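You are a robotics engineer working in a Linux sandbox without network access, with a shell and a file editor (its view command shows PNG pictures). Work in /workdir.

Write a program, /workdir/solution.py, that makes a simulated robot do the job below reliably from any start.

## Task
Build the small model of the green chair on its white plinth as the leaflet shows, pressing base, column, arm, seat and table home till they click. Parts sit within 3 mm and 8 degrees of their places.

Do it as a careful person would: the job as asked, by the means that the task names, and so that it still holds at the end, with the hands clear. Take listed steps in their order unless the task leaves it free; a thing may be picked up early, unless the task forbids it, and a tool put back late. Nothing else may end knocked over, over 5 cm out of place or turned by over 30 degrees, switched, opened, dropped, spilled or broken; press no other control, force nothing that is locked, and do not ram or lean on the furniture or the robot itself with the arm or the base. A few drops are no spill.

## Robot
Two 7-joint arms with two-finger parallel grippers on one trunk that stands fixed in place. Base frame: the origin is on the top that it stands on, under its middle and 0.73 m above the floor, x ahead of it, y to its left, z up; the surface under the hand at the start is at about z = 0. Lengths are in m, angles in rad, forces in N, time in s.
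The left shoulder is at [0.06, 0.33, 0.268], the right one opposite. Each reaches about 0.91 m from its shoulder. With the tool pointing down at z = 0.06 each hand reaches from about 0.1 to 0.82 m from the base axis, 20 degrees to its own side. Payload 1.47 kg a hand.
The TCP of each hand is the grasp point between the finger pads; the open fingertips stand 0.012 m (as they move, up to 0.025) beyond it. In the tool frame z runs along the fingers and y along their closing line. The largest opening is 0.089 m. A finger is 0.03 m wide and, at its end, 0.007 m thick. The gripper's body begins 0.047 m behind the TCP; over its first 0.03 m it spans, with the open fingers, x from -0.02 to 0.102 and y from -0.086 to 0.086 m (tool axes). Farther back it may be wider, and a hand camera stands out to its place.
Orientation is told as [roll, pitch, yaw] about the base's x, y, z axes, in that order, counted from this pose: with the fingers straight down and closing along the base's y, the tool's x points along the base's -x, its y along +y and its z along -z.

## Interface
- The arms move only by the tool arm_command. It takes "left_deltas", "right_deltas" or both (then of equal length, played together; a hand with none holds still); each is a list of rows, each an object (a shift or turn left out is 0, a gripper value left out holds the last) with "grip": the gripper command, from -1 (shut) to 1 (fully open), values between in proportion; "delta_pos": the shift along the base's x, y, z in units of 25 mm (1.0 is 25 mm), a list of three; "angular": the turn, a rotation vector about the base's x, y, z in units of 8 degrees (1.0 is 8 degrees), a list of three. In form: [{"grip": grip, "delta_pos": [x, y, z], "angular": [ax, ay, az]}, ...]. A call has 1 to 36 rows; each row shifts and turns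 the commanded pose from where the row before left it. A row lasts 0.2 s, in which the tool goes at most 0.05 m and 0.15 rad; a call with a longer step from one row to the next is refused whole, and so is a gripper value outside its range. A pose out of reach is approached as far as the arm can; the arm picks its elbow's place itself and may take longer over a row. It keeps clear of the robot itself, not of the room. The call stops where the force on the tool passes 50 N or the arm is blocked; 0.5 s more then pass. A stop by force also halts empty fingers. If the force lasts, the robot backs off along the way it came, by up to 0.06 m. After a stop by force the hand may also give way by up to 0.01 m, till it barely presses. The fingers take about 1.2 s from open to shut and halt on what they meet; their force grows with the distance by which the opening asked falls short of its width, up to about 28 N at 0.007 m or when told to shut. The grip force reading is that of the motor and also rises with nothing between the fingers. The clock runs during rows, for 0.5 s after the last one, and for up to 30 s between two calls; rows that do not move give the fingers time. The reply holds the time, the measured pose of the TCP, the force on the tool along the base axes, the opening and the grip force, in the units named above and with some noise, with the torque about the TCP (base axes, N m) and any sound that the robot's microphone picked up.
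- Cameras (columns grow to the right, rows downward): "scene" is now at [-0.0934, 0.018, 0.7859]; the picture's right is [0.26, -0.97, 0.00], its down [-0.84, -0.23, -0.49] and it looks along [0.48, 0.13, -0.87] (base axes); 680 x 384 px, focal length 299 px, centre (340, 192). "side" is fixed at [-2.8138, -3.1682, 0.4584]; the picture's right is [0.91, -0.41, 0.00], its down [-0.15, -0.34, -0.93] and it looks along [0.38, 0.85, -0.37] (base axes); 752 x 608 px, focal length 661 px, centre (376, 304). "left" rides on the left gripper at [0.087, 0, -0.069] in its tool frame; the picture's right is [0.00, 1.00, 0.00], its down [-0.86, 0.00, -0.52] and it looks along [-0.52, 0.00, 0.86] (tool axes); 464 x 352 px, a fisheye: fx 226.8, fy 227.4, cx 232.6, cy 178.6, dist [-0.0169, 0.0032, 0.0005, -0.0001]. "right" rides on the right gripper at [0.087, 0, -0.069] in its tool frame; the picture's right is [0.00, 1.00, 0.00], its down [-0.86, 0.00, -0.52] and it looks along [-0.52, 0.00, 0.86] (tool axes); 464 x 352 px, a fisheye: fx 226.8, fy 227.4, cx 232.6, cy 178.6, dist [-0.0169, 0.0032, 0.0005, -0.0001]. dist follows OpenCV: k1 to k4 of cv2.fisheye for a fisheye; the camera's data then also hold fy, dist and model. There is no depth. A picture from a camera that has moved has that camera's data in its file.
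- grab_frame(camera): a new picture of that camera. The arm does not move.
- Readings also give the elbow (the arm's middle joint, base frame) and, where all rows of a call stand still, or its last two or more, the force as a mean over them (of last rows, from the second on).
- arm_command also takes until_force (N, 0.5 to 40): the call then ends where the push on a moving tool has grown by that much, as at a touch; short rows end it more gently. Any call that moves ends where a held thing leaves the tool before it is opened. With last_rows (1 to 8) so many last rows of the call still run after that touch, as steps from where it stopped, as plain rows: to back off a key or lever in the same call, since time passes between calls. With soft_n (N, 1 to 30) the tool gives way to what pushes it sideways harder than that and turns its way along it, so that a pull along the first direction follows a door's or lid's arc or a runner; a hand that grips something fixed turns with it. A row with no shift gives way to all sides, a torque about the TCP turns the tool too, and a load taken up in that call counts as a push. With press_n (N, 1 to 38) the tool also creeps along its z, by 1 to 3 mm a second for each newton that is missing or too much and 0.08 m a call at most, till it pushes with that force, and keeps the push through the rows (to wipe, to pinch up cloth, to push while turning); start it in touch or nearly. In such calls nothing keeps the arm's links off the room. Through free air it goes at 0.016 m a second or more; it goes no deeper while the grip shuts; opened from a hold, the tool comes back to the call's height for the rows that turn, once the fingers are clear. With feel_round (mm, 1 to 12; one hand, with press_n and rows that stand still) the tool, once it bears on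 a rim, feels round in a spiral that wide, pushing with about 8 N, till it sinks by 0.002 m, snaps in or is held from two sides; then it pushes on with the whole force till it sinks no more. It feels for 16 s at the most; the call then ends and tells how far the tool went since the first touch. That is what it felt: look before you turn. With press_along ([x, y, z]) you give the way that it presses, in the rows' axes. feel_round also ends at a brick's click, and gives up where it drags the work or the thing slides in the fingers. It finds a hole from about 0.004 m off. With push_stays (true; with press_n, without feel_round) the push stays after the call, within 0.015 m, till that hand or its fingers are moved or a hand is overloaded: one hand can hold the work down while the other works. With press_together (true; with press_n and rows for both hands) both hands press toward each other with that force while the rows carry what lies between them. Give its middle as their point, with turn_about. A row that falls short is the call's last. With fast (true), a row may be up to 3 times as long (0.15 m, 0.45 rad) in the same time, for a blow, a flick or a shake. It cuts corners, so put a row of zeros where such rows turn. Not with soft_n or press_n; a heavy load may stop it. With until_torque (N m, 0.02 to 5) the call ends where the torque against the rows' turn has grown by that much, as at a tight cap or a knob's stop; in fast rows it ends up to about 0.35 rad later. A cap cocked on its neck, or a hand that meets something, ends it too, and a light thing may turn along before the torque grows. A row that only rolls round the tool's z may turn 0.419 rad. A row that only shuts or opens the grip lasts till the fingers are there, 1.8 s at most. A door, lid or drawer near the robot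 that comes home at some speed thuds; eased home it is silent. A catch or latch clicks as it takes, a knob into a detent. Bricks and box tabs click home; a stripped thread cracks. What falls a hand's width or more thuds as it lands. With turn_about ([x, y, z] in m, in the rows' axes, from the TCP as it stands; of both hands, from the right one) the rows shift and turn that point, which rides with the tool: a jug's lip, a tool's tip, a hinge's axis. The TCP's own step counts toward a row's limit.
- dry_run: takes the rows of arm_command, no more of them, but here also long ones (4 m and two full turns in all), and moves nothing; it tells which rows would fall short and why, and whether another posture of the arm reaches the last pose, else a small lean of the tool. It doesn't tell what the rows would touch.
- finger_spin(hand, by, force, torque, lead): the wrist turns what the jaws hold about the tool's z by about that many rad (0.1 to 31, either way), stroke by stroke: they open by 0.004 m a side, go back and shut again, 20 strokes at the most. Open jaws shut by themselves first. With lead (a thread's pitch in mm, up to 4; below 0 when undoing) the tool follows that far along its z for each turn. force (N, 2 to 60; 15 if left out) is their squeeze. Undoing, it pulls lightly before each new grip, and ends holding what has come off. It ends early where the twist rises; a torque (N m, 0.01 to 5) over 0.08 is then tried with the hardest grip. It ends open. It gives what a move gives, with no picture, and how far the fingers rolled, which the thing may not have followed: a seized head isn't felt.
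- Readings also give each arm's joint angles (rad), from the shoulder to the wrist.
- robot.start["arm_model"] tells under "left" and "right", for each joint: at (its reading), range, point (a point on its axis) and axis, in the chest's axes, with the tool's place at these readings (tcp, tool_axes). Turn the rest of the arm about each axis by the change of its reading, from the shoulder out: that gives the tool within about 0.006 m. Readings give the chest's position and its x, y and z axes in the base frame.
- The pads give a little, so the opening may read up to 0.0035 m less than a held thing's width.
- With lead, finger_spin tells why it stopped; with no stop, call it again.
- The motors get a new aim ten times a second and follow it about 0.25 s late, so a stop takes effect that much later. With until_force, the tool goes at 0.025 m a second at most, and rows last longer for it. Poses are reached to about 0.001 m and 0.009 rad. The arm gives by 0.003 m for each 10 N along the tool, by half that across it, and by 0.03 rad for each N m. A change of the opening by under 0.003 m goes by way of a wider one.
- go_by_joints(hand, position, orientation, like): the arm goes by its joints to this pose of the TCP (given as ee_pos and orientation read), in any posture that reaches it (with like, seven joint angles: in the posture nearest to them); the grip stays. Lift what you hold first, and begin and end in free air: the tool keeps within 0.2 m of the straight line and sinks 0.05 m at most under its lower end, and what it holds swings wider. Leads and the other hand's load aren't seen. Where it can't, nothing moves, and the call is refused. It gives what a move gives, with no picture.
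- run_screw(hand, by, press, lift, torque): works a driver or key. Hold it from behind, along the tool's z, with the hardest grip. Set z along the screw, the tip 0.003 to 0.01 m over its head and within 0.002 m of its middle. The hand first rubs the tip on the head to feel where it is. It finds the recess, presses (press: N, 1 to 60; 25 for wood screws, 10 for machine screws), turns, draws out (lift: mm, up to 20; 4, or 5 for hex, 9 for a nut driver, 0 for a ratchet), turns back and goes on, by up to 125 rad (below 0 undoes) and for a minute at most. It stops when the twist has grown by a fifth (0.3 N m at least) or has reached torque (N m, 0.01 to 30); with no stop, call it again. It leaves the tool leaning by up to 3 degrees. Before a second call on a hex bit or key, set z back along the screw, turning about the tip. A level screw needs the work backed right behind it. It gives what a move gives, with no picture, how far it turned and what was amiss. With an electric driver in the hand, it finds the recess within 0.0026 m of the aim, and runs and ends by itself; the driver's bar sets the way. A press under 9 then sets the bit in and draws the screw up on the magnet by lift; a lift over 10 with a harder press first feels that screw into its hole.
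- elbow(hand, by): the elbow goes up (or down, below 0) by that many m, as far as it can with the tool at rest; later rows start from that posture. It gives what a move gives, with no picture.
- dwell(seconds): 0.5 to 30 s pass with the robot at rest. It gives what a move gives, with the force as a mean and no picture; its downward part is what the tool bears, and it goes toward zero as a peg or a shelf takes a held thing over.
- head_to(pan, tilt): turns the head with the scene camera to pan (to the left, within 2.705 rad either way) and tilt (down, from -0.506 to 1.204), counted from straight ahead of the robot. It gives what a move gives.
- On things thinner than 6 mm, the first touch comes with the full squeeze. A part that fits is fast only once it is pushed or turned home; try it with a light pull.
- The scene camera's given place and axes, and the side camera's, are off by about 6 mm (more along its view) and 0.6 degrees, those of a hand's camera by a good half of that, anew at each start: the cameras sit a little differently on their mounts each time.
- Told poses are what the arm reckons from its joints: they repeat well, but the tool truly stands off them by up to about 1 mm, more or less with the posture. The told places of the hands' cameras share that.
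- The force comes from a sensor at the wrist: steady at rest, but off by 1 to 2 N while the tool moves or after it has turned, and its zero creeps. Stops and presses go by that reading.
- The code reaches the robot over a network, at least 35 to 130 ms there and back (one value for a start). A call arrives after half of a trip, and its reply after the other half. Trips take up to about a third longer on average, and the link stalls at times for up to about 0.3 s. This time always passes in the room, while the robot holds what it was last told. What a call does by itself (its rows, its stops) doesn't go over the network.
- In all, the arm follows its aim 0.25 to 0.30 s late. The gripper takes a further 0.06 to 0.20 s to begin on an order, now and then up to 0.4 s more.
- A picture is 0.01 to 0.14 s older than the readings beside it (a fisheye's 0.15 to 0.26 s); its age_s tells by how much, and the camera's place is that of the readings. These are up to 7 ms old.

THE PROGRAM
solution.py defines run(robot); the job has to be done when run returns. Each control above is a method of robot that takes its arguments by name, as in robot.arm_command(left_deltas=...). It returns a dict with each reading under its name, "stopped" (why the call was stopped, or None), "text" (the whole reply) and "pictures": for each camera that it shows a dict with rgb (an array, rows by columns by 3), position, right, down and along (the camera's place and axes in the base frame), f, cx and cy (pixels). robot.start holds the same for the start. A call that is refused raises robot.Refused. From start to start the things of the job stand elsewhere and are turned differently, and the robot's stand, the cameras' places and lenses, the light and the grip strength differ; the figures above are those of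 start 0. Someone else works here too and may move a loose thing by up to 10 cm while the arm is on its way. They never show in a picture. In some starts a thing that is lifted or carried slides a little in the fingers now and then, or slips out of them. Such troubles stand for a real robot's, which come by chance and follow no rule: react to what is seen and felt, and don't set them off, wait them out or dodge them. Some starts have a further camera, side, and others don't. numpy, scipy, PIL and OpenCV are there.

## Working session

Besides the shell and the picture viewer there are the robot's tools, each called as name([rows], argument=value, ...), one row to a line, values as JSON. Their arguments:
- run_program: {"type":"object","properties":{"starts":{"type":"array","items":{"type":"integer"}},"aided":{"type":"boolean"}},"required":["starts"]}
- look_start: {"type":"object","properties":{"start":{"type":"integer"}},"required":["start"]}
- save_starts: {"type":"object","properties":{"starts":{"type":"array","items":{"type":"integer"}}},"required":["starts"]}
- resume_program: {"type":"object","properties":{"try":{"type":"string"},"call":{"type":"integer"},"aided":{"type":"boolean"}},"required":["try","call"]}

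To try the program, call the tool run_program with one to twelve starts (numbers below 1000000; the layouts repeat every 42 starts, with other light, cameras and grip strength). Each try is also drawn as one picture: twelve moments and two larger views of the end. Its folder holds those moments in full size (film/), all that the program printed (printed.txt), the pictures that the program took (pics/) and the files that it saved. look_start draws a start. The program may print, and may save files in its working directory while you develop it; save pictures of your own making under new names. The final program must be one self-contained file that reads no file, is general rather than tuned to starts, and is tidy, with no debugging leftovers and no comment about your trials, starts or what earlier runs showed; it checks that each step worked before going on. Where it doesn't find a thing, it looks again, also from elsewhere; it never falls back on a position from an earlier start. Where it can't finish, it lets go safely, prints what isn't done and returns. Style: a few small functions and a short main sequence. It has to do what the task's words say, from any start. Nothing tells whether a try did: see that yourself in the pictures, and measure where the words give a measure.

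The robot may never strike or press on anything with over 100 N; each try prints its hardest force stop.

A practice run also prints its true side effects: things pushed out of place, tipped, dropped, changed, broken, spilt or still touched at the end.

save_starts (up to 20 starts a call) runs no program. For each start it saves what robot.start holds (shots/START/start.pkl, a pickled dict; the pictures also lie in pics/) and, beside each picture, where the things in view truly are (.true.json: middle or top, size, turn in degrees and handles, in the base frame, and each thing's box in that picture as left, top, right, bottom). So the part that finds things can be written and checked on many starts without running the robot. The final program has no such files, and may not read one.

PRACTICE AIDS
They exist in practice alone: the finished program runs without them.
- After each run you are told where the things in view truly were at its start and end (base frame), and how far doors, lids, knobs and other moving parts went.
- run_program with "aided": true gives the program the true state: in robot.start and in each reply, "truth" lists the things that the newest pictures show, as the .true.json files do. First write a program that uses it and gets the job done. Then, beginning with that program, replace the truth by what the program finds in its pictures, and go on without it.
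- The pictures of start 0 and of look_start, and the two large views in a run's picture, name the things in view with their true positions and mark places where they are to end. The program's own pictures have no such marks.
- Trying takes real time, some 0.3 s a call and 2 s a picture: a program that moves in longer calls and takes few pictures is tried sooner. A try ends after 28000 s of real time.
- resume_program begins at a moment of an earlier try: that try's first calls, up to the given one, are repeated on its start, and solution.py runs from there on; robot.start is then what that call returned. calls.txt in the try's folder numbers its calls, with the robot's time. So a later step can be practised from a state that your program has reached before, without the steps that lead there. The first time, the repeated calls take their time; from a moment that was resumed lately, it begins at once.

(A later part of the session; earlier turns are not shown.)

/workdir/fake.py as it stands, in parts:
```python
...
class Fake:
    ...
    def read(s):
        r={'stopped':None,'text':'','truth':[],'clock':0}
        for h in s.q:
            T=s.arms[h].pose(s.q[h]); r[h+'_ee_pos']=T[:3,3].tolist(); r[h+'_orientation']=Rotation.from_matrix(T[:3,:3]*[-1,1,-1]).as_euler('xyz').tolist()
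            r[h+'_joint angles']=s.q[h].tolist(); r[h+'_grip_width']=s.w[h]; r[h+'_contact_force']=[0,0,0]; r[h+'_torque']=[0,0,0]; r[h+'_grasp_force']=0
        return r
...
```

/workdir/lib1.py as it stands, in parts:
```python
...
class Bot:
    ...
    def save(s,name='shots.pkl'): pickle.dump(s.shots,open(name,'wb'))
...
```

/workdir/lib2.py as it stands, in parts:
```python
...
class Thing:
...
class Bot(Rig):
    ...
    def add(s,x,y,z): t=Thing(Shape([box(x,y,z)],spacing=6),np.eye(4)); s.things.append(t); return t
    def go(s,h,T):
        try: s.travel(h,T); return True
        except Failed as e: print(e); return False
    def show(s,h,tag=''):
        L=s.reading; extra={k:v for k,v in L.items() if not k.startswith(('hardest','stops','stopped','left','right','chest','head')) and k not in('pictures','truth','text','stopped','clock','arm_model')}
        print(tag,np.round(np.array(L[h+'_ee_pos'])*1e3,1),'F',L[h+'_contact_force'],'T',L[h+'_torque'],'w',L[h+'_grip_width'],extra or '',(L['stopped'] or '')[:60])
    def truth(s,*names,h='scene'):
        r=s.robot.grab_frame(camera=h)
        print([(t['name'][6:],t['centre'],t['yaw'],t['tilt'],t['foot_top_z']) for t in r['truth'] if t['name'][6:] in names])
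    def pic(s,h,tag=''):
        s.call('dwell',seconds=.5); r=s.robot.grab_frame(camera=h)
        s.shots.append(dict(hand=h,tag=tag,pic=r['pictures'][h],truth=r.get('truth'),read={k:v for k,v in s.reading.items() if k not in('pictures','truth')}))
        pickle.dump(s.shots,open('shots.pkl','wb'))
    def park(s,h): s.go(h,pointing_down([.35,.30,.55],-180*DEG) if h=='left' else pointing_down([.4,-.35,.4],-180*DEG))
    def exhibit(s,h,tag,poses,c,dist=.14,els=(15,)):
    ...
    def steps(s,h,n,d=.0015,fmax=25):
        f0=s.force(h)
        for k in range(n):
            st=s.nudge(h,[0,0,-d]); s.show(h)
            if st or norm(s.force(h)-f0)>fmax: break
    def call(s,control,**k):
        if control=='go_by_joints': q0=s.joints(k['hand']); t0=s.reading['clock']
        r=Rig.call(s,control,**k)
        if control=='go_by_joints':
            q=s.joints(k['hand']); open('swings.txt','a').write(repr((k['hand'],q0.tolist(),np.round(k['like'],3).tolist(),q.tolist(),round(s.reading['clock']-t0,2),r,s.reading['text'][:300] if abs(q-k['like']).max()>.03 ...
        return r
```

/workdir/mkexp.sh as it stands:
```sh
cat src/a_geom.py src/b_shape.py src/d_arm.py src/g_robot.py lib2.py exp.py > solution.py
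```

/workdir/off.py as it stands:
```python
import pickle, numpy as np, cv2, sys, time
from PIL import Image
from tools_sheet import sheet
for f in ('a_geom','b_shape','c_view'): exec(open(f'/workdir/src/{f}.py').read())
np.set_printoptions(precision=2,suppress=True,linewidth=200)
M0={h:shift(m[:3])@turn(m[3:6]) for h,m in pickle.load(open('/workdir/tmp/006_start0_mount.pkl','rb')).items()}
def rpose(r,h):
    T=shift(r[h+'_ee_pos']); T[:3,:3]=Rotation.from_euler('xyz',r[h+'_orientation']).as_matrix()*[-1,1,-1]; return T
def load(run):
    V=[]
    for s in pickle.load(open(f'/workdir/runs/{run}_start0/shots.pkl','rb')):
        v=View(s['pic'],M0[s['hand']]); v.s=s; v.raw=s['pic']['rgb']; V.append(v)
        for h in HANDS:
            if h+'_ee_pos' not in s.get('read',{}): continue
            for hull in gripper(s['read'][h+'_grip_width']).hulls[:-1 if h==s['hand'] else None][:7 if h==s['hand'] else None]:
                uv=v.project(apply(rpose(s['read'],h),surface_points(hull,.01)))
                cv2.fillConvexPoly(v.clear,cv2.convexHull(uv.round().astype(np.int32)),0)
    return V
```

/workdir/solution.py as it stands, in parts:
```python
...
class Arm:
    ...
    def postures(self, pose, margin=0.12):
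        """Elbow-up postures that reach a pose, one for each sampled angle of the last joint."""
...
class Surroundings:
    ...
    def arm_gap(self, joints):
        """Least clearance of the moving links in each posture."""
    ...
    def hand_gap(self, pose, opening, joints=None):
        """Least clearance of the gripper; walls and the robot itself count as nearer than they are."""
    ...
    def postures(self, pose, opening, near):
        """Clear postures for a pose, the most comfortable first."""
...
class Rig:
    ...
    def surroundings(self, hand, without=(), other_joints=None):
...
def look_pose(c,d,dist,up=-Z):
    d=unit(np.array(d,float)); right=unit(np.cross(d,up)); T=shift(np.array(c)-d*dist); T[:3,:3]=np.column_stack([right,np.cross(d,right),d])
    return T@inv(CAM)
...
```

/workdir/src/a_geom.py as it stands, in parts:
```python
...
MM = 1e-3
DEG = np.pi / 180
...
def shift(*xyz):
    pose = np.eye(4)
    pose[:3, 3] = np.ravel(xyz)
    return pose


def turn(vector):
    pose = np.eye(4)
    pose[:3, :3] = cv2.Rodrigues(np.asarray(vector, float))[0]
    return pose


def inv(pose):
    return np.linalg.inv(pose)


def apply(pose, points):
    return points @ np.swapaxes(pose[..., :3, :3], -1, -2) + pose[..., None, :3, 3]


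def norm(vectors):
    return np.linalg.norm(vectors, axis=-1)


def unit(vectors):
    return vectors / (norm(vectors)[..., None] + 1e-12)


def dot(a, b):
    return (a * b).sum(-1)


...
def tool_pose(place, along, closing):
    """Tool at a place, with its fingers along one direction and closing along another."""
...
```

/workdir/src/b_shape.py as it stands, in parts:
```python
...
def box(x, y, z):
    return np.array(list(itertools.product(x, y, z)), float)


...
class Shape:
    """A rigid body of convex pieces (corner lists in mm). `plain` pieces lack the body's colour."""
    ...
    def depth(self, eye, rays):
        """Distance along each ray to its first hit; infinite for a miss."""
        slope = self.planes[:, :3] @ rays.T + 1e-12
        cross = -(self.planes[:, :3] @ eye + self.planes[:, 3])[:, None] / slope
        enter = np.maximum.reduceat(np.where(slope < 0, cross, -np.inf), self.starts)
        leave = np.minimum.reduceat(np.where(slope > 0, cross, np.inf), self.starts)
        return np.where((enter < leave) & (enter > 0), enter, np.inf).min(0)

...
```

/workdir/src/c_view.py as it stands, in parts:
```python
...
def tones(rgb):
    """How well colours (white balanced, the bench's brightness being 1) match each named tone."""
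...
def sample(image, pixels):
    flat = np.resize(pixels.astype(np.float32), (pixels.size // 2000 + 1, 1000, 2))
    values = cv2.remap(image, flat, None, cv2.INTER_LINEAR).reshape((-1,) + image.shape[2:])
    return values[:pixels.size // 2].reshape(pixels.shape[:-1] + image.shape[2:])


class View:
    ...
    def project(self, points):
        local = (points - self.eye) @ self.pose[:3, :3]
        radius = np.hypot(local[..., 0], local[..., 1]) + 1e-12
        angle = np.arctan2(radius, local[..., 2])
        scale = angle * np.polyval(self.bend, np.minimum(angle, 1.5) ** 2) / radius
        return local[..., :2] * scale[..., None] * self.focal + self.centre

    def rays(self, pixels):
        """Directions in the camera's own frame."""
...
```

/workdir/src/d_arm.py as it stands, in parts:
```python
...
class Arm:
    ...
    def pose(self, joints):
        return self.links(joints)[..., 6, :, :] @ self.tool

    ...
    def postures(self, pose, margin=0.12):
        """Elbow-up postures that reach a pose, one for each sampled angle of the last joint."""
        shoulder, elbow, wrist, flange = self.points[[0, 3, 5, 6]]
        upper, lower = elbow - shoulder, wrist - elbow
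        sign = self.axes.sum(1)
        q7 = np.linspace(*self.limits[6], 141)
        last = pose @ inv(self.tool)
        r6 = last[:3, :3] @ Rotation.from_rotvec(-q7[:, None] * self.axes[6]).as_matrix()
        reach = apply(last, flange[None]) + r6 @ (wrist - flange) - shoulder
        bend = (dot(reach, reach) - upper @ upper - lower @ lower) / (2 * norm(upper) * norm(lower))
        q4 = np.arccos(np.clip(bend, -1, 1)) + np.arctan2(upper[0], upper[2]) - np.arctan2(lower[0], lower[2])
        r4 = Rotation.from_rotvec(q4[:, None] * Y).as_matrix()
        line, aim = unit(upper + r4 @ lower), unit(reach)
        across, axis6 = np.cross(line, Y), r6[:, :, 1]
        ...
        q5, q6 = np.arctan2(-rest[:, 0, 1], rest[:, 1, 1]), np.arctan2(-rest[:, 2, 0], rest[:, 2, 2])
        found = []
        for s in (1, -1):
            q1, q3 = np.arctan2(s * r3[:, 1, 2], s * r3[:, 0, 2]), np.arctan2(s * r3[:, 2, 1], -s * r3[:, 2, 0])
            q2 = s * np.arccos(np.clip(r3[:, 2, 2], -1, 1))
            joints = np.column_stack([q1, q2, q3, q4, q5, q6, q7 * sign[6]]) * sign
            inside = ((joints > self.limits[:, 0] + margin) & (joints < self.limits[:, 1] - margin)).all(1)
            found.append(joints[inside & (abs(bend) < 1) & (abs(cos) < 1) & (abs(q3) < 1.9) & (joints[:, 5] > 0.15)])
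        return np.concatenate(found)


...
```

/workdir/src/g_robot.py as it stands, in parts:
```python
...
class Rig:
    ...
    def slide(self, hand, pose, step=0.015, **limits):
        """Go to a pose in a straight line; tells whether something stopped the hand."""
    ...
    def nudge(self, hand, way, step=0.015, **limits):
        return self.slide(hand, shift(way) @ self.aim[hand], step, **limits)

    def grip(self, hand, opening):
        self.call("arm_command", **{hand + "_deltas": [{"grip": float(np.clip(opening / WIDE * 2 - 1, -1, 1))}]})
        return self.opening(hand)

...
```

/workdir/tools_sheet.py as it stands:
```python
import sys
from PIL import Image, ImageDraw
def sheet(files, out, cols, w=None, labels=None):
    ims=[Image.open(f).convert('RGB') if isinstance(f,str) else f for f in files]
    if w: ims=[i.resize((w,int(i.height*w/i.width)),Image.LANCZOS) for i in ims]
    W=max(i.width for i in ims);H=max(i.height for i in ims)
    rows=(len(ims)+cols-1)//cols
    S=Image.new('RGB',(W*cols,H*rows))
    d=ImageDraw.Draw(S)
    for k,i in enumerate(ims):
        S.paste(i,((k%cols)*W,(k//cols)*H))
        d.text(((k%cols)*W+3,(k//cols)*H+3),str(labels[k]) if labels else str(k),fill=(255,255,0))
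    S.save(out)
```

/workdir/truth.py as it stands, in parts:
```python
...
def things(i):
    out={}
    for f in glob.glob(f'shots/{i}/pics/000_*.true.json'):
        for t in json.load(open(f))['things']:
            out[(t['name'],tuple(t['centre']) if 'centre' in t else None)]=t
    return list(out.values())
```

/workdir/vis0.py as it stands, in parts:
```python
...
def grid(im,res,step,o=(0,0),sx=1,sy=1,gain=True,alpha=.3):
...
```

View /workdir/tmp/s.png

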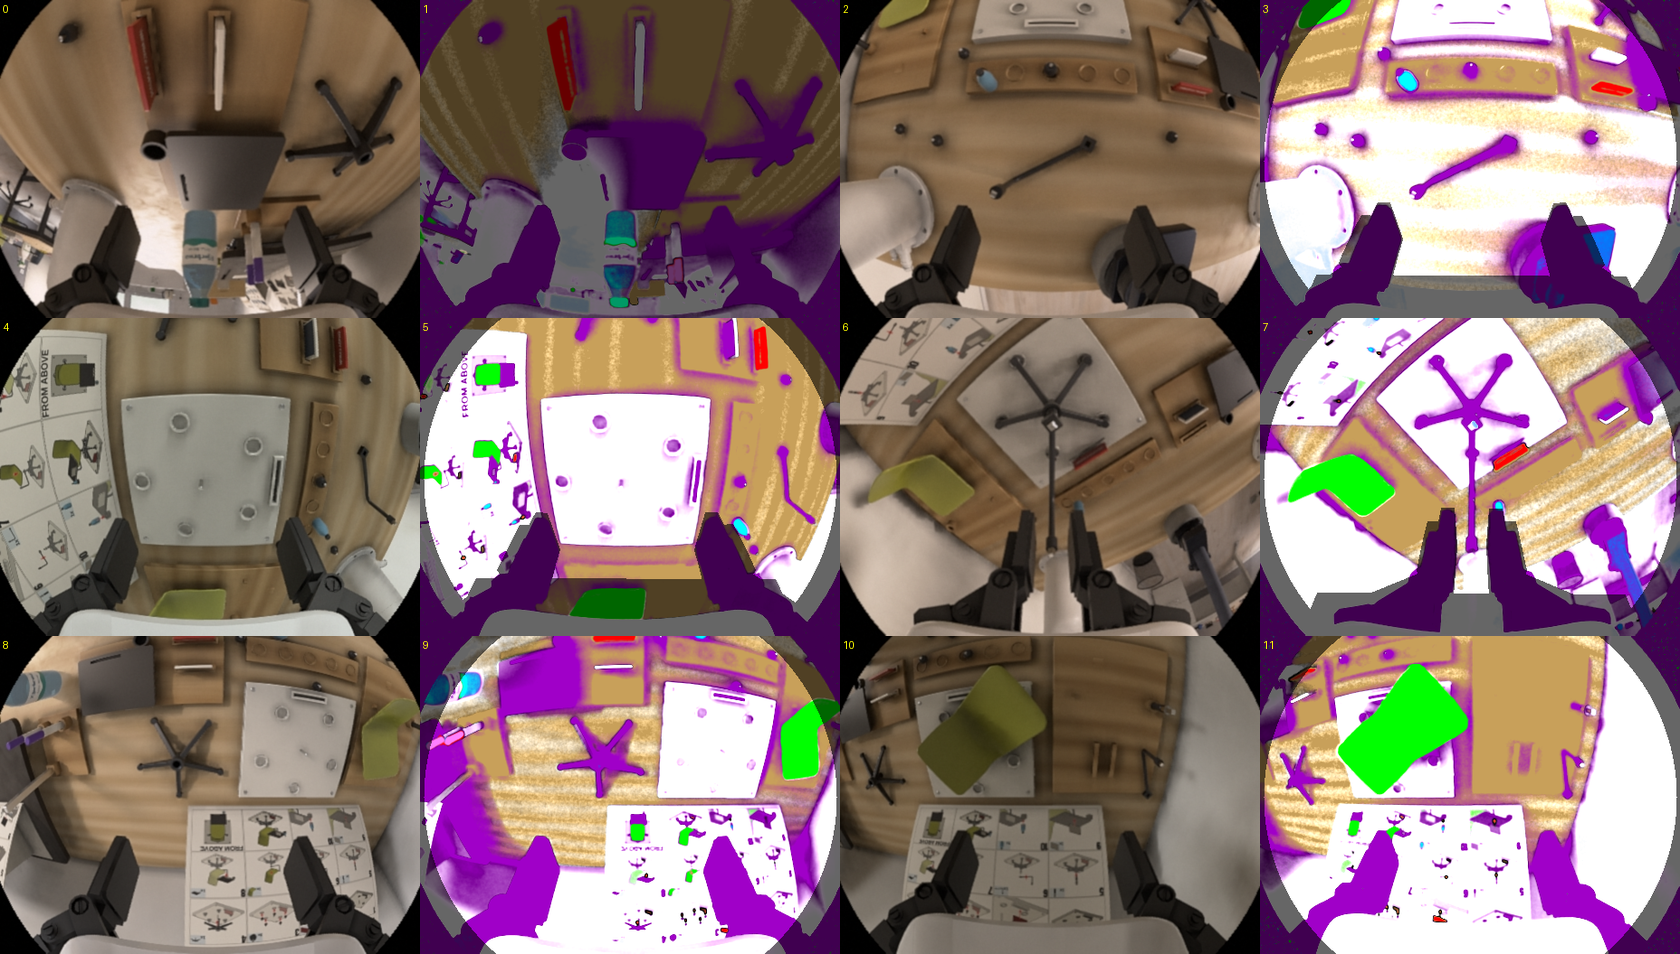

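```bash
cd /workdir; cat > fitseat.py <<'E'
from off import *
from scipy.interpolate import CubicSpline
A=load('018'); B=load('006')
held=A[3:16]; rest=[A[0],A[1]]+B[40:46]
for v in B[40:46]:
    v.clear=cv2.circle(np.zeros((352,464),np.float32),(232,178),226,1,-1)
    cv2.fillPoly(v.clear,[np.array([(118,215),(160,215),(165,275),(140,320),(325,320),(303,275),(305,215),(348,215),(430,320),(430,352),(35,352),(35,320)])],0)
for v in held+rest:
    g=tones(v.rgb)['green']>.6; lab,n=ndimage.label(ndimage.binary_opening(g)); g=ndimage.binary_fill_holes(lab==1+np.argmax(np.bincount(lab.ravel())[1:]))
    rgb=v.rgb; f=(rgb[...,1]-rgb[...,2])-1.45*(rgb[...,0]-rgb[...,1])
    v.g=g; v.sd=(ndimage.distance_transform_edt(~g)-ndimage.distance_transform_edt(g)).astype(np.float32); v.sd-=.5*np.sign(v.sd); v.sd=cv2.GaussianBlur(v.sd,(0,0),1.2)
    v.gx=cv2.Sobel(v.sd,-1,1,0)/8; v.gy=cv2.Sobel(v.sd,-1,0,1)/8
    v.ok=cv2.erode(v.clear,np.ones((5,5)))
# rows: x,z,w,dx,dz  (mm, bbox-centre frame)
R0=np.array([(-73.5,-48,45,0,4),(-70,-47.5,53,0,5),(-62,-47,57,0,6),(-35,-47,57,0,7),(0,-48,57,0,8),(28,-48,56,-1,9),(46,-43,54,-4,8),(56,-30,52,-8,4),(59,-10,51,-9,1),(63,18,52,-9,1),(70,46,52,-8,2),(72.5,54,48,-7,1),(73.5,57.5,40,-5,0)],float)
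N=len(R0); SK=2.0
def surf(R,s,u,p):
    r=np.stack([np.interp(s,np.arange(N),R[:,k]) for k in range(5)],-1); a=abs(u)**p
    return np.stack([r[...,0]+a*r[...,3],u*r[...,2],r[...,1]+a*r[...,4]],-1)*MM
P0=shift(.445,.361,.077)@turn(-1*DEG*Z)
H0=inv(rpose(A[15].s['read'],'left'))@shift(.335,.077,.372)@turn(-45*DEG*Z)@turn(-7*DEG*Y)
def poses(x):
    d=lambda a: shift(a[:3]*MM)@turn(a[3:]*DEG)
    return [rpose(v.s['read'],'left')@H0@d(x[:6])@shift(x[14+3*i:17+3*i]*MM) for i,v in enumerate(held)]+[P0@d(x[6:12])]*len(rest)
K=14+3*len(held)
x=np.r_[np.zeros(12),2,SK,np.zeros(K-14),R0.ravel()]; x0=x.copy()
S,U=[a.ravel() for a in np.meshgrid(np.linspace(0,N-1,(N-1)*24+1),np.linspace(-1,1,161))]
for it in range(12):
    cor=[]
    for v,T in zip(held+rest,poses(x)):
        P=apply(T,surf(x[K:].reshape(N,5),S,U,x[12])); uv=v.project(P); m=np.zeros((352,464),np.uint8)
        G=(uv*16).round().astype(np.int32).reshape(161,-1,2)[::8,::4]
        for i in range(len(G)-1):
            for j in range(G.shape[1]-1): cv2.fillConvexPoly(m,np.array([G[i,j],G[i+1,j],G[i+1,j+1],G[i,j+1]]),1,shift=4)
        big=cv2.dilate(m,cv2.getStructuringElement(cv2.MORPH_ELLIPSE,(13,13)))
        c=max(cv2.findContours(big,0,1)[0],key=len)[::3,0].astype(float)
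        k=cKDTree(uv).query(c)[1]; bl=cv2.GaussianBlur(big.astype(np.float32),(0,0),2.5)
        n=-unit(np.c_[sample(cv2.Sobel(bl,-1,1,0),c),sample(cv2.Sobel(bl,-1,0,1),c)])
        e=uv[k]+n*(x[13]*MM*227/norm(P[k]-v.eye))[:,None]
        ok=sample(v.ok,e)>.99; e=e-n*sample(v.sd,e)[:,None]
        t=np.arange(-2.5,2.6,.125); pr=sample(v.rgb,e[:,None]+n[:,None]*t[:,None]); gm=norm(ndimage.gaussian_filter1d(pr,5,axis=1,order=1,mode='nearest'))
        e=e+n*t[gm.argmax(1)][:,None]; ok&=sample(v.ok,e)>.99
        cor.append((k[ok],e[ok],n[ok]))
    def res(x,parts=False):
        R=x[K:].reshape(N,5); out=[]
        for v,T,(k,e,n) in zip(held+rest,poses(x),cor):
            P=apply(T,surf(R,S[k],U[k],x[12])); out.append(dot(v.project(P)-e,n)*norm(P-v.eye)/227/MM+x[13])
        if parts: return out
        r=np.concatenate(out); sc=max(.4,3*.6**it); r=np.sign(r)*sc*np.sqrt(np.log1p((r/sc)**2))
        tang=unit(np.gradient(R0[:,:2],axis=0))
        return np.r_[r,(x-x0)[K:]*.1,dot((R-R0)[:,:2],tang)[1:-1]*.5,np.diff(R[2:-2,3:],2,axis=0).ravel()*.3,np.diff(R[:3,3:],axis=0).ravel()*.5,np.diff(R[-3:,3:],axis=0).ravel()*.5,x[6:12]*[30,1,30,3,30,3],x[14:K]*4,(x[12]-2)*3]
    x=least_squares(res,x,max_nfev=4).x
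print([round(float(np.median(abs(r))),2) for r in res(x,True)]); print(x[:14]); print(x[14:K].reshape(-1,3).T); print(x[K:].reshape(N,5).round(1))
ims=[]
for v,T,(k,e,n) in zip(held+rest,poses(x),cor):
    im=cv2.resize(v.raw,None,fx=2,fy=2); P=apply(T,surf(x[K:].reshape(N,5),S[k],U[k],x[12]))
    for p in v.project(P)+n*(x[13]*MM*227/norm(P-v.eye))[:,None]: cv2.circle(im,(p*2+.5).round().astype(int),1,(255,0,0),-1)
    ims.append(Image.fromarray(im[50:600,180:760]))
sheet([ims[i] for i in(1,3,6,12,17,18)],'tmp/s.png',3,w=480); pickle.dump((x,poses(x)),open('tmp/seat.pkl','wb'))
E
time python fitseat.py
```

```text
[0.25, 0.28, 0.21, 0.28, 0.32, 0.27, 0.45, 4.62, 1.29, 2.02, 0.31, 0.38, 0.39, 1.0, 0.25, 0.36, 0.28, 0.28, 0.28, 0.2, 0.24]
[ 0.3  -0.16 -0.33 -0.3  -0.95 -0.25 -0.    0.79  0.   -0.    0.    0.42  2.21  1.2 ]
[[-0.2  -0.14 -0.14  0.01  0.04  0.38 -0.08  0.16  0.03 -0.06  0.08 -0.19  0.11]
 [-0.22  0.07 -0.02  0.12 -0.07  0.13 -0.13 -0.01 -0.05 -0.1  -0.06  0.05  0.29]
 [ 0.12  0.16  0.07 -0.19 -0.16 -0.18 -0.05 -0.11  0.09  0.18  0.21 -0.15  0.  ]]
[[-75.1 -49.3  46.9   1.3   2.2]
 [-70.7 -46.2  54.8   0.8   1.6]
 [-62.5 -43.9  59.2   0.2   2.1]
 [-35.2 -46.   59.   -1.9   5.8]
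 [  0.  -48.1  58.3  -4.    8.1]
 [ 27.6 -42.7  57.   -6.6   5.5]
 [ 42.  -37.5  55.7 -10.9   4.4]
 [ 53.  -27.9  52.  -14.7   5. ]
 [ 56.4  -9.7  52.5 -14.3   3.4]
 [ 63.   16.9  54.6 -11.4   1.4]
 [ 68.9  47.   52.3  -6.1   0.6]
 [ 71.2  54.8  50.3  -5.4   0.2]
 [ 73.3  59.   44.4  -4.6  -0.6]]
real	0m29.920s
user	0m34.314s
sys	0m0.671s
```

View /workdir/tmp/s.png

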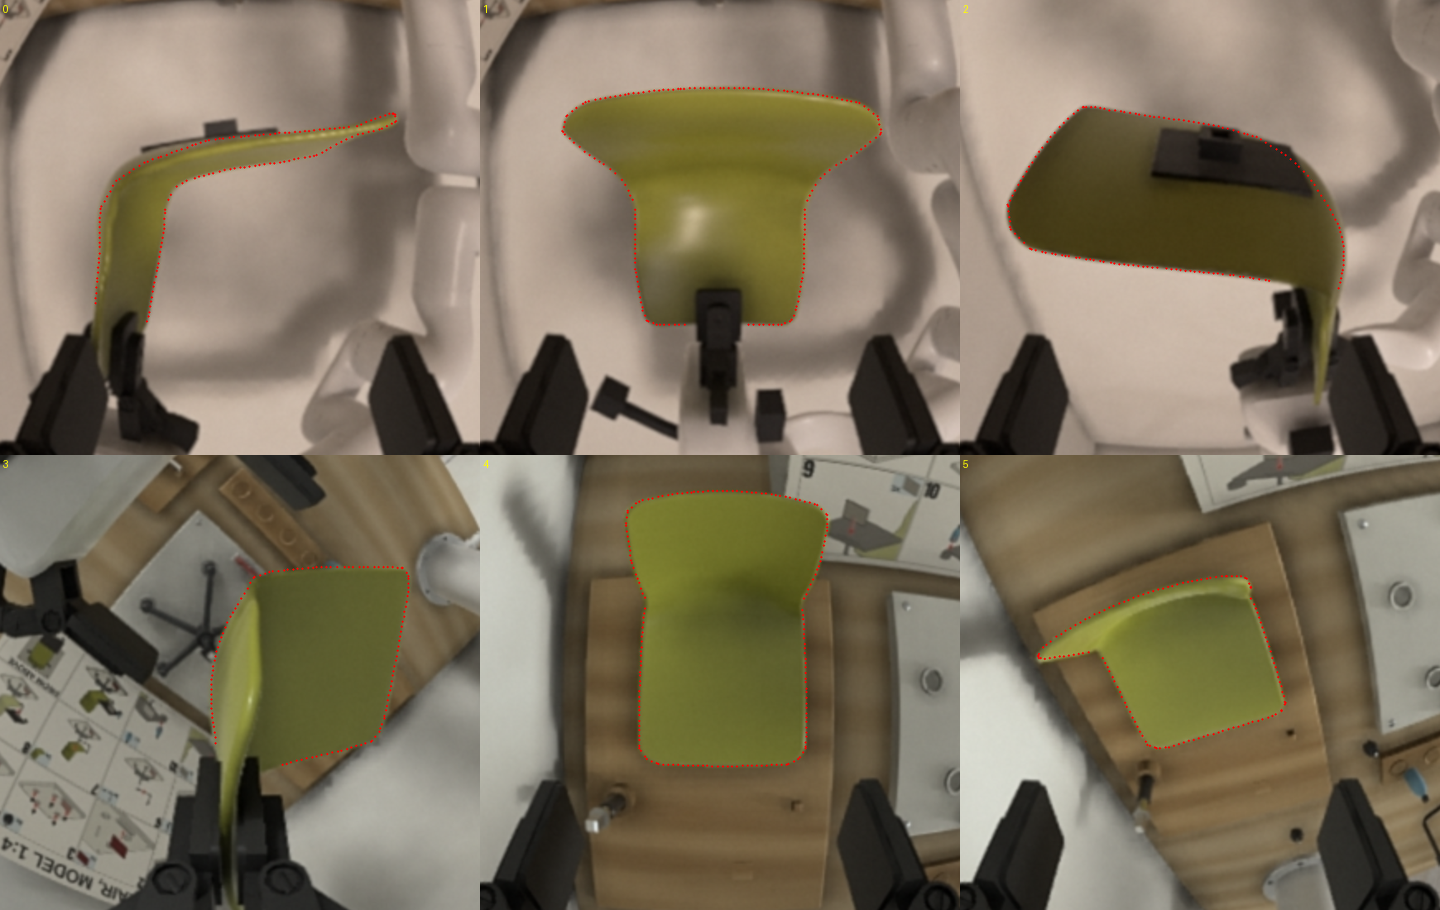

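```bash
cd /workdir; python - <<'E'
s=open('fitseat.py').read()
s=s.replace("ok=sample(v.ok,e)>.99; e=e-n*sample(v.sd,e)[:,None]","ok=sample(v.ok,e)>.99; L=inv(T)@v.pose; ok&=np.isinf(PL.depth(L[:3,3],v.rays(e)@L[:3,:3].T))")
s=s.replace("t=np.arange(-2.5,2.6,.125)","W=5 if it<4 else 3; t=np.arange(-W,W+.1,.125)")
s=s.replace("x0=x.copy()","x0=x.copy(); x=pickle.load(open('tmp/seat.pkl','rb'))[0]; x[13]=1.6; PL=Shape([box((-20,44),(-28,28),(-54,-49)),box((2,22),(-10,10),(-61,-50))])")
s=s.replace("sc=max(.4,3*.6**it)","sc=max(.3,1*.7**it)").replace("x[6:12]*[30,1,30,3,30,3]","x[6:12]*[100,1,100,3,100,3]")
s=s.replace("sheet([ims[i] for i in(1,3,6,12,17,18)],'tmp/s.png',3,w=480);","")
s+='''
def rect(v,T,o,ex,ey,nx,ny,res):
    a,b=np.meshgrid((np.arange(nx)-(nx-1)/2)*res,(np.arange(ny)-(ny-1)/2)*res)
    return sample(v.raw,v.project(apply(T,np.array(o)+a[...,None]*ex+b[...,None]*ey)))
from vis0 import grid
Ts=poses(x); out=[]
for i in (6,7,9,10): out.append(grid(rect(held[i],Ts[i],[.01,0,-.0595],X,Y,300,300,.0001),.0001,.002*2,(.01,0),gain=.5,alpha=.2))
for i in (7,10): out.append(grid(rect(held[i],Ts[i],[.01,0,-.0525],X,Y,300,300,.00027),.00027,.01,(.01,0),gain=.5,alpha=.2))
for i in (1,5): out.append(grid(rect(held[i],Ts[i],[.01,0,-.05],X,-Z,300,300,.00027),.00027,.01,(.01,-.05),1,-1,gain=.6,alpha=.2))
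sheet(out+[ims[i].resize((300,285)) for i in(1,7,8,9)],'tmp/s.png',4)
'''
open('fitseat.py','w').write(s)
E
time python fitseat.py
```

```text
  File "/workdir/fitseat.py", line 59
    pickle.dump((x,poses(x)),open('tmp/seat.pkl','wb'))
                                                       ^
IndentationError: unindent does not match any outer indentation level

real	0m0.039s
user	0m0.031s
sys	0m0.008s
```

View /workdir/tmp/s.png

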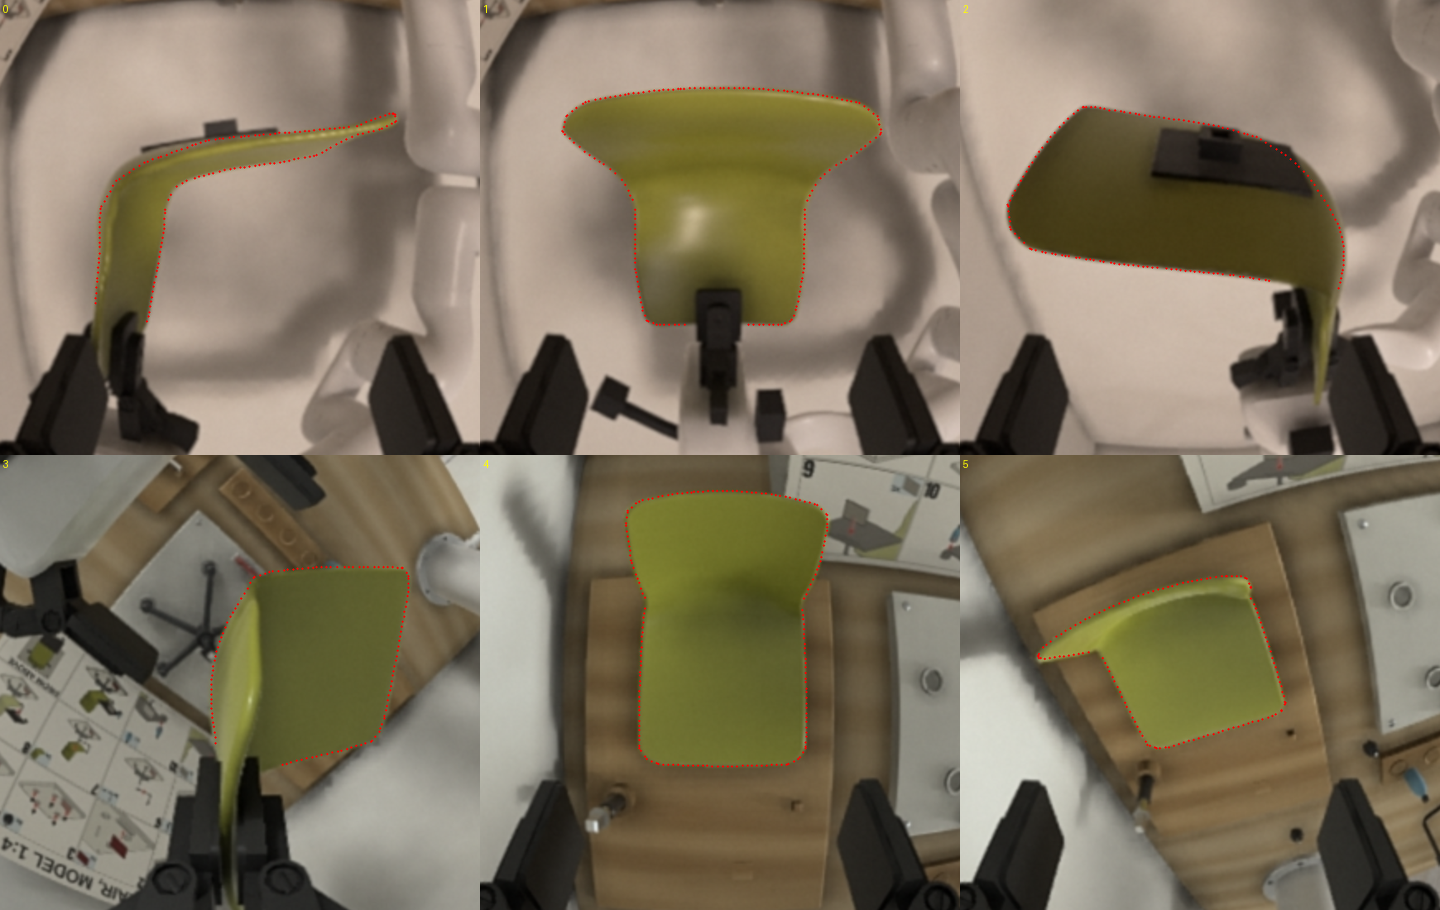

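```bash
cd /workdir; sed -i 's/^ pickle.dump/pickle.dump/' fitseat.py; time python fitseat.py
```

```text
[0.23, 0.27, 0.18, 0.21, 0.23, 0.15, 0.1, 0.21, 0.14, 0.19, 0.11, 0.13, 0.66, 1.11, 0.19, 0.38, 0.28, 0.3, 0.31, 0.17, 0.3]
[ 0.54 -0.15 -0.46 -0.31 -0.73 -0.21 -0.    0.77  0.   -0.    0.    0.31  2.09  1.45]
[[-0.23 -0.13 -0.1  -0.01  0.05  0.26 -0.05  0.15  0.02 -0.06  0.09  0.01  0.  ]
 [-0.2   0.05  0.07  0.08 -0.05  0.08 -0.04 -0.06 -0.06 -0.05 -0.1   0.04  0.26]
 [ 0.18  0.1   0.12 -0.1  -0.05 -0.08 -0.06 -0.3  -0.02  0.15  0.17 -0.14  0.04]]
[[-74.9 -49.4  46.6   1.2   2.2]
 [-70.6 -46.3  54.4   0.5   1.5]
 [-62.4 -44.1  59.   -0.2   1.8]
 [-35.7 -45.5  58.8  -3.6   5.1]
 [ -0.1 -48.3  58.1  -6.3   8.3]
 [ 28.6 -47.4  56.8  -9.    9.9]
 [ 44.  -42.   55.3 -12.3   9.3]
 [ 54.1 -28.1  51.5 -14.9   8.5]
 [ 57.3  -9.2  52.7 -14.3   6.4]
 [ 62.9  17.6  54.2 -10.6   3.2]
 [ 68.1  46.8  52.4  -6.    0.3]
 [ 70.6  54.7  50.6  -5.5   0.1]
 [ 73.2  58.9  44.9  -4.9  -0.3]]
real	0m23.951s
user	0m28.168s
sys	0m0.555s
```

View /workdir/tmp/s.png

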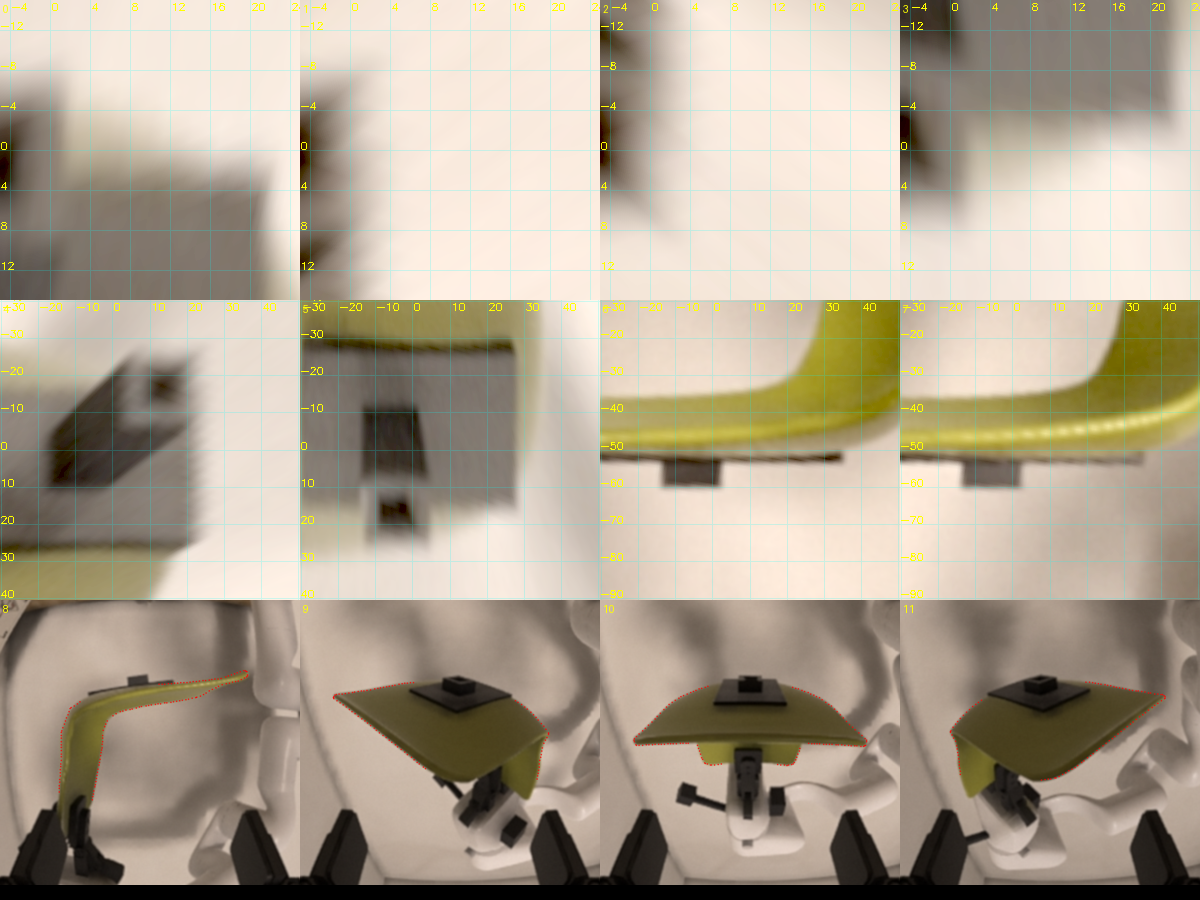

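```bash
cd /workdir
python - <<'E'
from off import *
x,Ts=pickle.load(open('tmp/seat.pkl','rb')); A=load('018')
H=inv(rpose(A[15].s['read'],'left'))@Ts[12]@shift(-.0062,0,-.0595); np.save('tmp/H.npy',H); print(H*1000)
E
cat > exp.py <<'E'
def run(robot):
    b=Bot(robot); h='left'; H=np.load('/workdir/tmp/H.npy')
    b.add((330,500),(20,190),(0,76)); b.add((403,417),(97,111),(0,129)); b.add((320,340),(154,174),(0,205))
    b.go(h,shift(.4095,.104,.25)@inv(H)); b.slide(h,shift(.411,.1055,.135)@inv(H)); b.truth('seat'); b.pic(h,'seat over')
    b.nudge(h,[0,0,-.02],.002,until_force=2); b.show(h); b.truth('seat')
    b.call('arm_command',left_deltas=[{}]*2,press_n=3,feel_round=4,press_along=[0,0,-1]); b.show(h); print(b.reading['text'][-300:]); b.truth('seat'); b.aim[h]=b.pose(h)
    if 'heard' not in b.reading: b.steps(h,5,.002,8); b.truth('seat')
    b.grip(h,.025); b.nudge(h,[.01,0,.06]); b.truth('seat'); b.pic(h,'seat set')
    b.add((340,480),(45,165),(0,145)); b.add((460,495),(45,165),(0,240))
    b.park(h); h='right'
    P=shift(.272,-.2155,.027); G=P@tool_pose([-.0505-.005,.0485,-.004+.0245],-Z,Y)
    b.grip(h,.04); b.go(h,shift(0,0,.06)@G); b.slide(h,G,until_force=4); b.show(h); b.pic(h,'table pre')
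    b.grip(h,0); b.show(h); b.nudge(h,[0,0,.15]); b.truth('table'); b.show(h)
    rel=inv(P)@G; c=np.array([.36,-.08,.36])
    t=Thing(Shape([box((-64,64),(-69,69),(-8,8))],spacing=8),P); b.things.append(t); b.loads[h]=(t,rel)
    b.exhibit(h,'table',[shift(c)@turn(Z*a*DEG)@rel for a in (0,-45,-90,-180)],c,dist=.17,els=(25,50))
    b.truth('table')
E
sh mkexp.sh; python fake.py "{'left':[-0.387, -0.357, 0.301, 1.39, 0.12, 2.09, -0.044],'right':[0,-0.5,0,1.6,0,1.9,0]}" 2>&1 | tail -8
```

```text
[[   2.63 -999.99   -2.29   -0.94]
 [-952.65   -3.21  304.06   39.23]
 [-304.06    1.38 -952.65  132.74]
 [   0.      0.      0.   1000.  ]]
[]
[]
 [ 216.5 -167.    47.5] F [0, 0, 0] T [0, 0, 0] w 0.04  
 [ 216.5 -167.    47.5] F [0, 0, 0] T [0, 0, 0] w 0.008  
[]
 [ 216.4 -166.9  197.5] F [0, 0, 0] T [0, 0, 0] w 0.008  
the left arm finds no free way
[]
```

```bash
cd /workdir; python - <<'E'
s=open('exp.py').read()
s=s.replace("[shift(c)@turn(Z*a*DEG)@rel for a in (0,-45,-90,-180)],c,dist=.17,els=(25,50))","[shift(c)@turn(X*t*DEG)@turn(Z*a*DEG)@rel for a,t in ((0,-20),(0,30),(-45,30),(-90,30),(-90,-20),(-180,-20),(-180,30),(-180,0))],c,dist=.17,els=(25,))")
open('exp.py','w').write(s)
E
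sh mkexp.sh; python fake.py "{'left':[-0.387, -0.357, 0.301, 1.39, 0.12, 2.09, -0.044],'right':[0,-0.5,0,1.6,0,1.9,0]}" 2>&1 | tail -4
```

```text
[]
 [ 216.4 -166.9  197.5] F [0, 0, 0] T [0, 0, 0] w 0.008  
the left arm finds no free way
[]
```

resume_program(try="018_start0", call=342, aided=true)

```text
start 0: the program ran to its end; ended at 451 s after 29 calls; force stops 0; side effects: model table is still touched; picture: runs/019_start0/film.png
truly, at the start (base frame, m): model castor middle [0.177, 0.325, 0.011], turned -102.0 degrees; model castor middle [0.279, 0.225, 0.011], turned 33.0 degrees; model castor middle [0.163, -0.056, 0.011], turned -21.0 degrees; model castor middle [0.239, 0.105, 0.024], turned 111.0 degrees; model castor middle [0.157, 0.253, 0.011], turned -165.0 degrees; model tablet middle [0.276, -0.086, 0.03], turned -90.0 degrees; model bottle middle [0.224, 0.179, 0.035], turned -9.0 degrees; model sign middle [0.228, -0.086, 0.027], turned -90.0 degrees; model star base middle [0.439, -0.164, 0.022], turned -93.0 degrees; model column middle [0.34, 0.443, 0.051], turned -91.0 degrees; model swing arm middle [0.128, 0.104, 0.043], turned -117.0 degrees; model seat middle [0.445, 0.361, 0.077], turned -91.0 degrees; model table middle [0.272, -0.216, 0.027], turned -90.0 degrees; leaflet middle [0.635, 0.104, 0.133], turned -90.0 degrees; model parts board middle [0.377, 0.372, 0.014], turned -91.0 degrees; castor strip middle [0.239, 0.104, 0.007], turned -90.0 degrees
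truly, at the end (base frame, m): model castor middle [0.433, 0.028, 0.027], turned -169.0 degrees; model castor middle [0.345, 0.151, 0.027], turned -22.0 degrees; model tablet middle [0.276, -0.086, 0.03], turned -90.0 degrees; model bottle middle [0.224, 0.179, 0.035], turned -9.0 degrees; model sign middle [0.31, 0.104, 0.031], turned -90.0 degrees; model star base middle [0.417, 0.104, 0.054], turned -90.0 degrees; model swing arm middle [0.37, 0.133, 0.155], turned -90.0 degrees; model seat middle [0.415, 0.104, 0.18], turned -90.0 degrees; model table middle [0.36, -0.08, 0.359], turned -90.0 degrees; model table rest middle [0.274, -0.169, 0.014], turned -90.0 degrees; castor strip middle [0.239, 0.104, 0.007], turned -90.0 degrees; board marker middle [0.342, -0.339, 0.071], turned -90.0 degrees; leaflet middle [0.635, 0.104, 0.133], turned -90.0 degrees
truly, parts that move: display table bottle holder slides from 0 (shut) to 86 (open) mm: 0 at the start, 0 to 0 on the way, 0 at the end
[('seat', [0.417, 0.105, 0.196], -90.0, 0, [0.136, 0.256])]
 [488.2 104.  238. ] F [-0.5, -0.7, -0.5] T [0.01, 0.11, 0.02] w 0.005  stopped in row 8 (left hand): the force on the tool changed 
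[('seat', [0.416, 0.105, 0.185], -90.0, 1, [0.124, 0.246])]
 [487.6 104.4 233.1] F [-1.2, -1.6, 0.9] T [0.04, -0.02, 0.02] w 0.005 {'the left tool went since the first touch': [-0.0008, -0.0001, -0.0005], 'heard': 'snap'} stopped in row 2 (left hand): it sank and bears again, or is
79]
chest axes: [[1.0, 0.0, 0.0], [0.0, 1.0, 0.0], [0.0, 0.0, 1.0]]
head pan, tilt: [0.264, 1.056]
heard: snap
hardest press of base, trunk or arm so far: 42 N
stops so far: 1
stopped in row 2 (left hand): it sank and bears again, or is held from two sides; the commanded pose is now the measured one
[('seat', [0.415, 0.104, 0.18], -90.0, 1, [0.119, 0.24])]
[('seat', [0.415, 0.104, 0.18], -90.0, 0, [0.12, 0.239])]
 [ 216.6 -167.    47.8] F [0.0, 0.2, 0.1] T [-0.03, 0.0, 0.01] w 0.0396  
 [ 216.6 -166.7   48.1] F [0.1, 0.5, 0.5] T [-0.04, 0.04, 0.0] w 0.0263  
[('table', [0.272, -0.215, 0.176], -90.0, 0, [0.168, 0.184])]
 [ 216.5 -166.8  197. ] F [0.0, 0.1, -0.4] T [0.0, 0.03, 0.0] w 0.0263  
the left arm finds no free way
[('table', [0.36, -0.08, 0.359], -90.0, 20, [0.328, 0.39])]
```

```bash
cd /workdir; tail -1 runs/019_start0/calls.txt; cat > exp.py <<'E'
def run(robot):
    b=Bot(robot); h='right'
    b.add((330,500),(20,190),(0,76)); b.add((320,340),(154,174),(0,205)); b.add((340,480),(45,165),(0,145)); b.add((460,495),(45,165),(0,240))
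    P=shift(.272,-.2155,.027); G=P@tool_pose([-.0505-.005,.0485,-.004+.0245],-Z,Y)
    rel=inv(P)@G; c=np.array([.40,-.10,.40])
    t=Thing(Shape([box((-64,64),(-69,69),(-8,8))],spacing=8),P); b.things.append(t); b.loads[h]=(t,rel)
    b.exhibit(h,'table',[shift(c)@turn(X*t*DEG)@turn(Z*a*DEG)@rel for a,t in ((0,0),(0,45),(-45,45),(-90,45),(-90,0),(-180,0),(-180,45),(-135,20))],c,dist=.18,els=(5,))
    b.truth('table')
E
sh mkexp.sh; python fake.py "{'left':[-0.387, -0.357, 0.301, 1.39, 0.12, 2.09, -0.044],'right':[0,-0.5,0,1.6,0,1.9,0]}" 2>&1 | tail -4
```

```text
371 451.0 s grab_frame
the left arm finds no free way
[]
```

```bash
cd /workdir; cat > tmp/k.py <<'E'
import sys; sys.path.insert(0,'.')
from solution import *; import solution as S
from fake import Fake
b=Bot(Fake(S,0,{'left':[-0.387, -0.357, 0.301, 1.39, 0.12, 2.09, -0.044],'right':[0,-0.5,0,1.6,0,1.9,0]}))
room=b.surroundings('left')
for c in ([.33,0,.3],[.33,0,.36],[.28,-.1,.33],[.36,-.1,.3],[.36,-.2,.3],[.3,-.2,.35]):
  for el in (5,25):
    T=look_pose(c,[0,-np.cos(el*DEG),np.sin(el*DEG)],.18); Q=b.arms['left'].postures(T); print(c,el,len(Q), len(Q) and room.arm_gap(Q).max().round(3))
E
python tmp/k.py
```

```text
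[0.33, 0, 0.3] 5 40 0.109
[0.33, 0, 0.3] 25 56 -0.059
[0.33, 0, 0.36] 5 39 0.101
[0.33, 0, 0.36] 25 45 -0.008
[0.28, -0.1, 0.33] 5 35 0.035
[0.28, -0.1, 0.33] 25 16 0.101
[0.36, -0.1, 0.3] 5 43 0.01
[0.36, -0.1, 0.3] 25 24 0.121
[0.36, -0.2, 0.3] 5 13 0.024
[0.36, -0.2, 0.3] 25 47 0.125
[0.3, -0.2, 0.35] 5 17 0.039
[0.3, -0.2, 0.35] 25 28 0.105
```

```bash
cd /workdir; sed -i 's/\[.40,-.10,.40\]/[.36,-.15,.36]/; s/els=(5,)/els=(20,)/; s/((0,0),(0,45),(-45,45),(-90,45),(-90,0),(-180,0),(-180,45),(-135,20))/((0,0),(0,-18),(0,30),(-45,30),(-90,30),(-90,-18),(-180,-18),(-180,30),(-135,0))/' exp.py; sh mkexp.sh; python fake.py "{'left':[-0.387, -0.357, 0.301, 1.39, 0.12, 2.09, -0.044],'right':[0,-0.5,0,1.6,0,1.9,0]}" 2>&1 | tail -4
```

```text
the left arm finds no free way
[]
```

```bash
cd /workdir; cat > tmp/k.py <<'E'
import sys; sys.path.insert(0,'.')
from solution import *; import solution as S
from fake import Fake
np.set_printoptions(precision=2,suppress=True,linewidth=200)
b=Bot(Fake(S,0,{'left':[-0.387, -0.357, 0.301, 1.39, 0.12, 2.09, -0.044],'right':[0,-0.5,0,1.6,0,1.9,0]}))
P=shift(.272,-.2155,.027); G=P@tool_pose([-.0505-.005,.0485,-.004+.0245],-Z,Y);rel=inv(P)@G; c=np.array([.36,-.15,.36])
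b.go('right',shift(c)@rel)
room=b.surroundings('left'); el=20
T=look_pose(c,[0,-np.cos(el*DEG),np.sin(el*DEG)],.18); Q=b.arms['left'].postures(T); print(np.c_[Q,room.arm_gap(Q)*1e3][::2], room.hand_gap(T,.089))
E
python tmp/k.py
```

```text
[[  0.82  -0.36  -0.18   2.45   1.68   0.89   1.05  -4.06]
 [ -0.34  -0.53   0.77   2.47   1.88   1.34   1.13 109.54]
 [ -0.66  -0.77   0.97   2.49   2.01   1.6    1.22  51.12]] -0.0029967607472709407
```

```bash
cd /workdir; python - <<'E'
s=open('src/d_arm.py').read()
s=s.replace("q7 = np.linspace(*self.limits[6], 141)","q7 = np.linspace(*self.limits[6], 701)")
s=s.replace("""        return np.concatenate(found)
""","""        found = np.concatenate(found)
        return found[np.unique(np.cumsum(norm(np.diff(found, axis=0, prepend=0))) // 0.12, True)[1]]
""")
open('src/d_arm.py','w').write(s)
E
sed -i 's/dist=.18/dist=.22/' exp.py; sh mkexp.sh; python fake.py "{'left':[-0.387, -0.357, 0.301, 1.39, 0.12, 2.09, -0.044],'right':[0,-0.5,0,1.6,0,1.9,0]}" 2>&1 | tail -4
```

```text
the right arm finds no free way
the right arm finds no free way
[]
```

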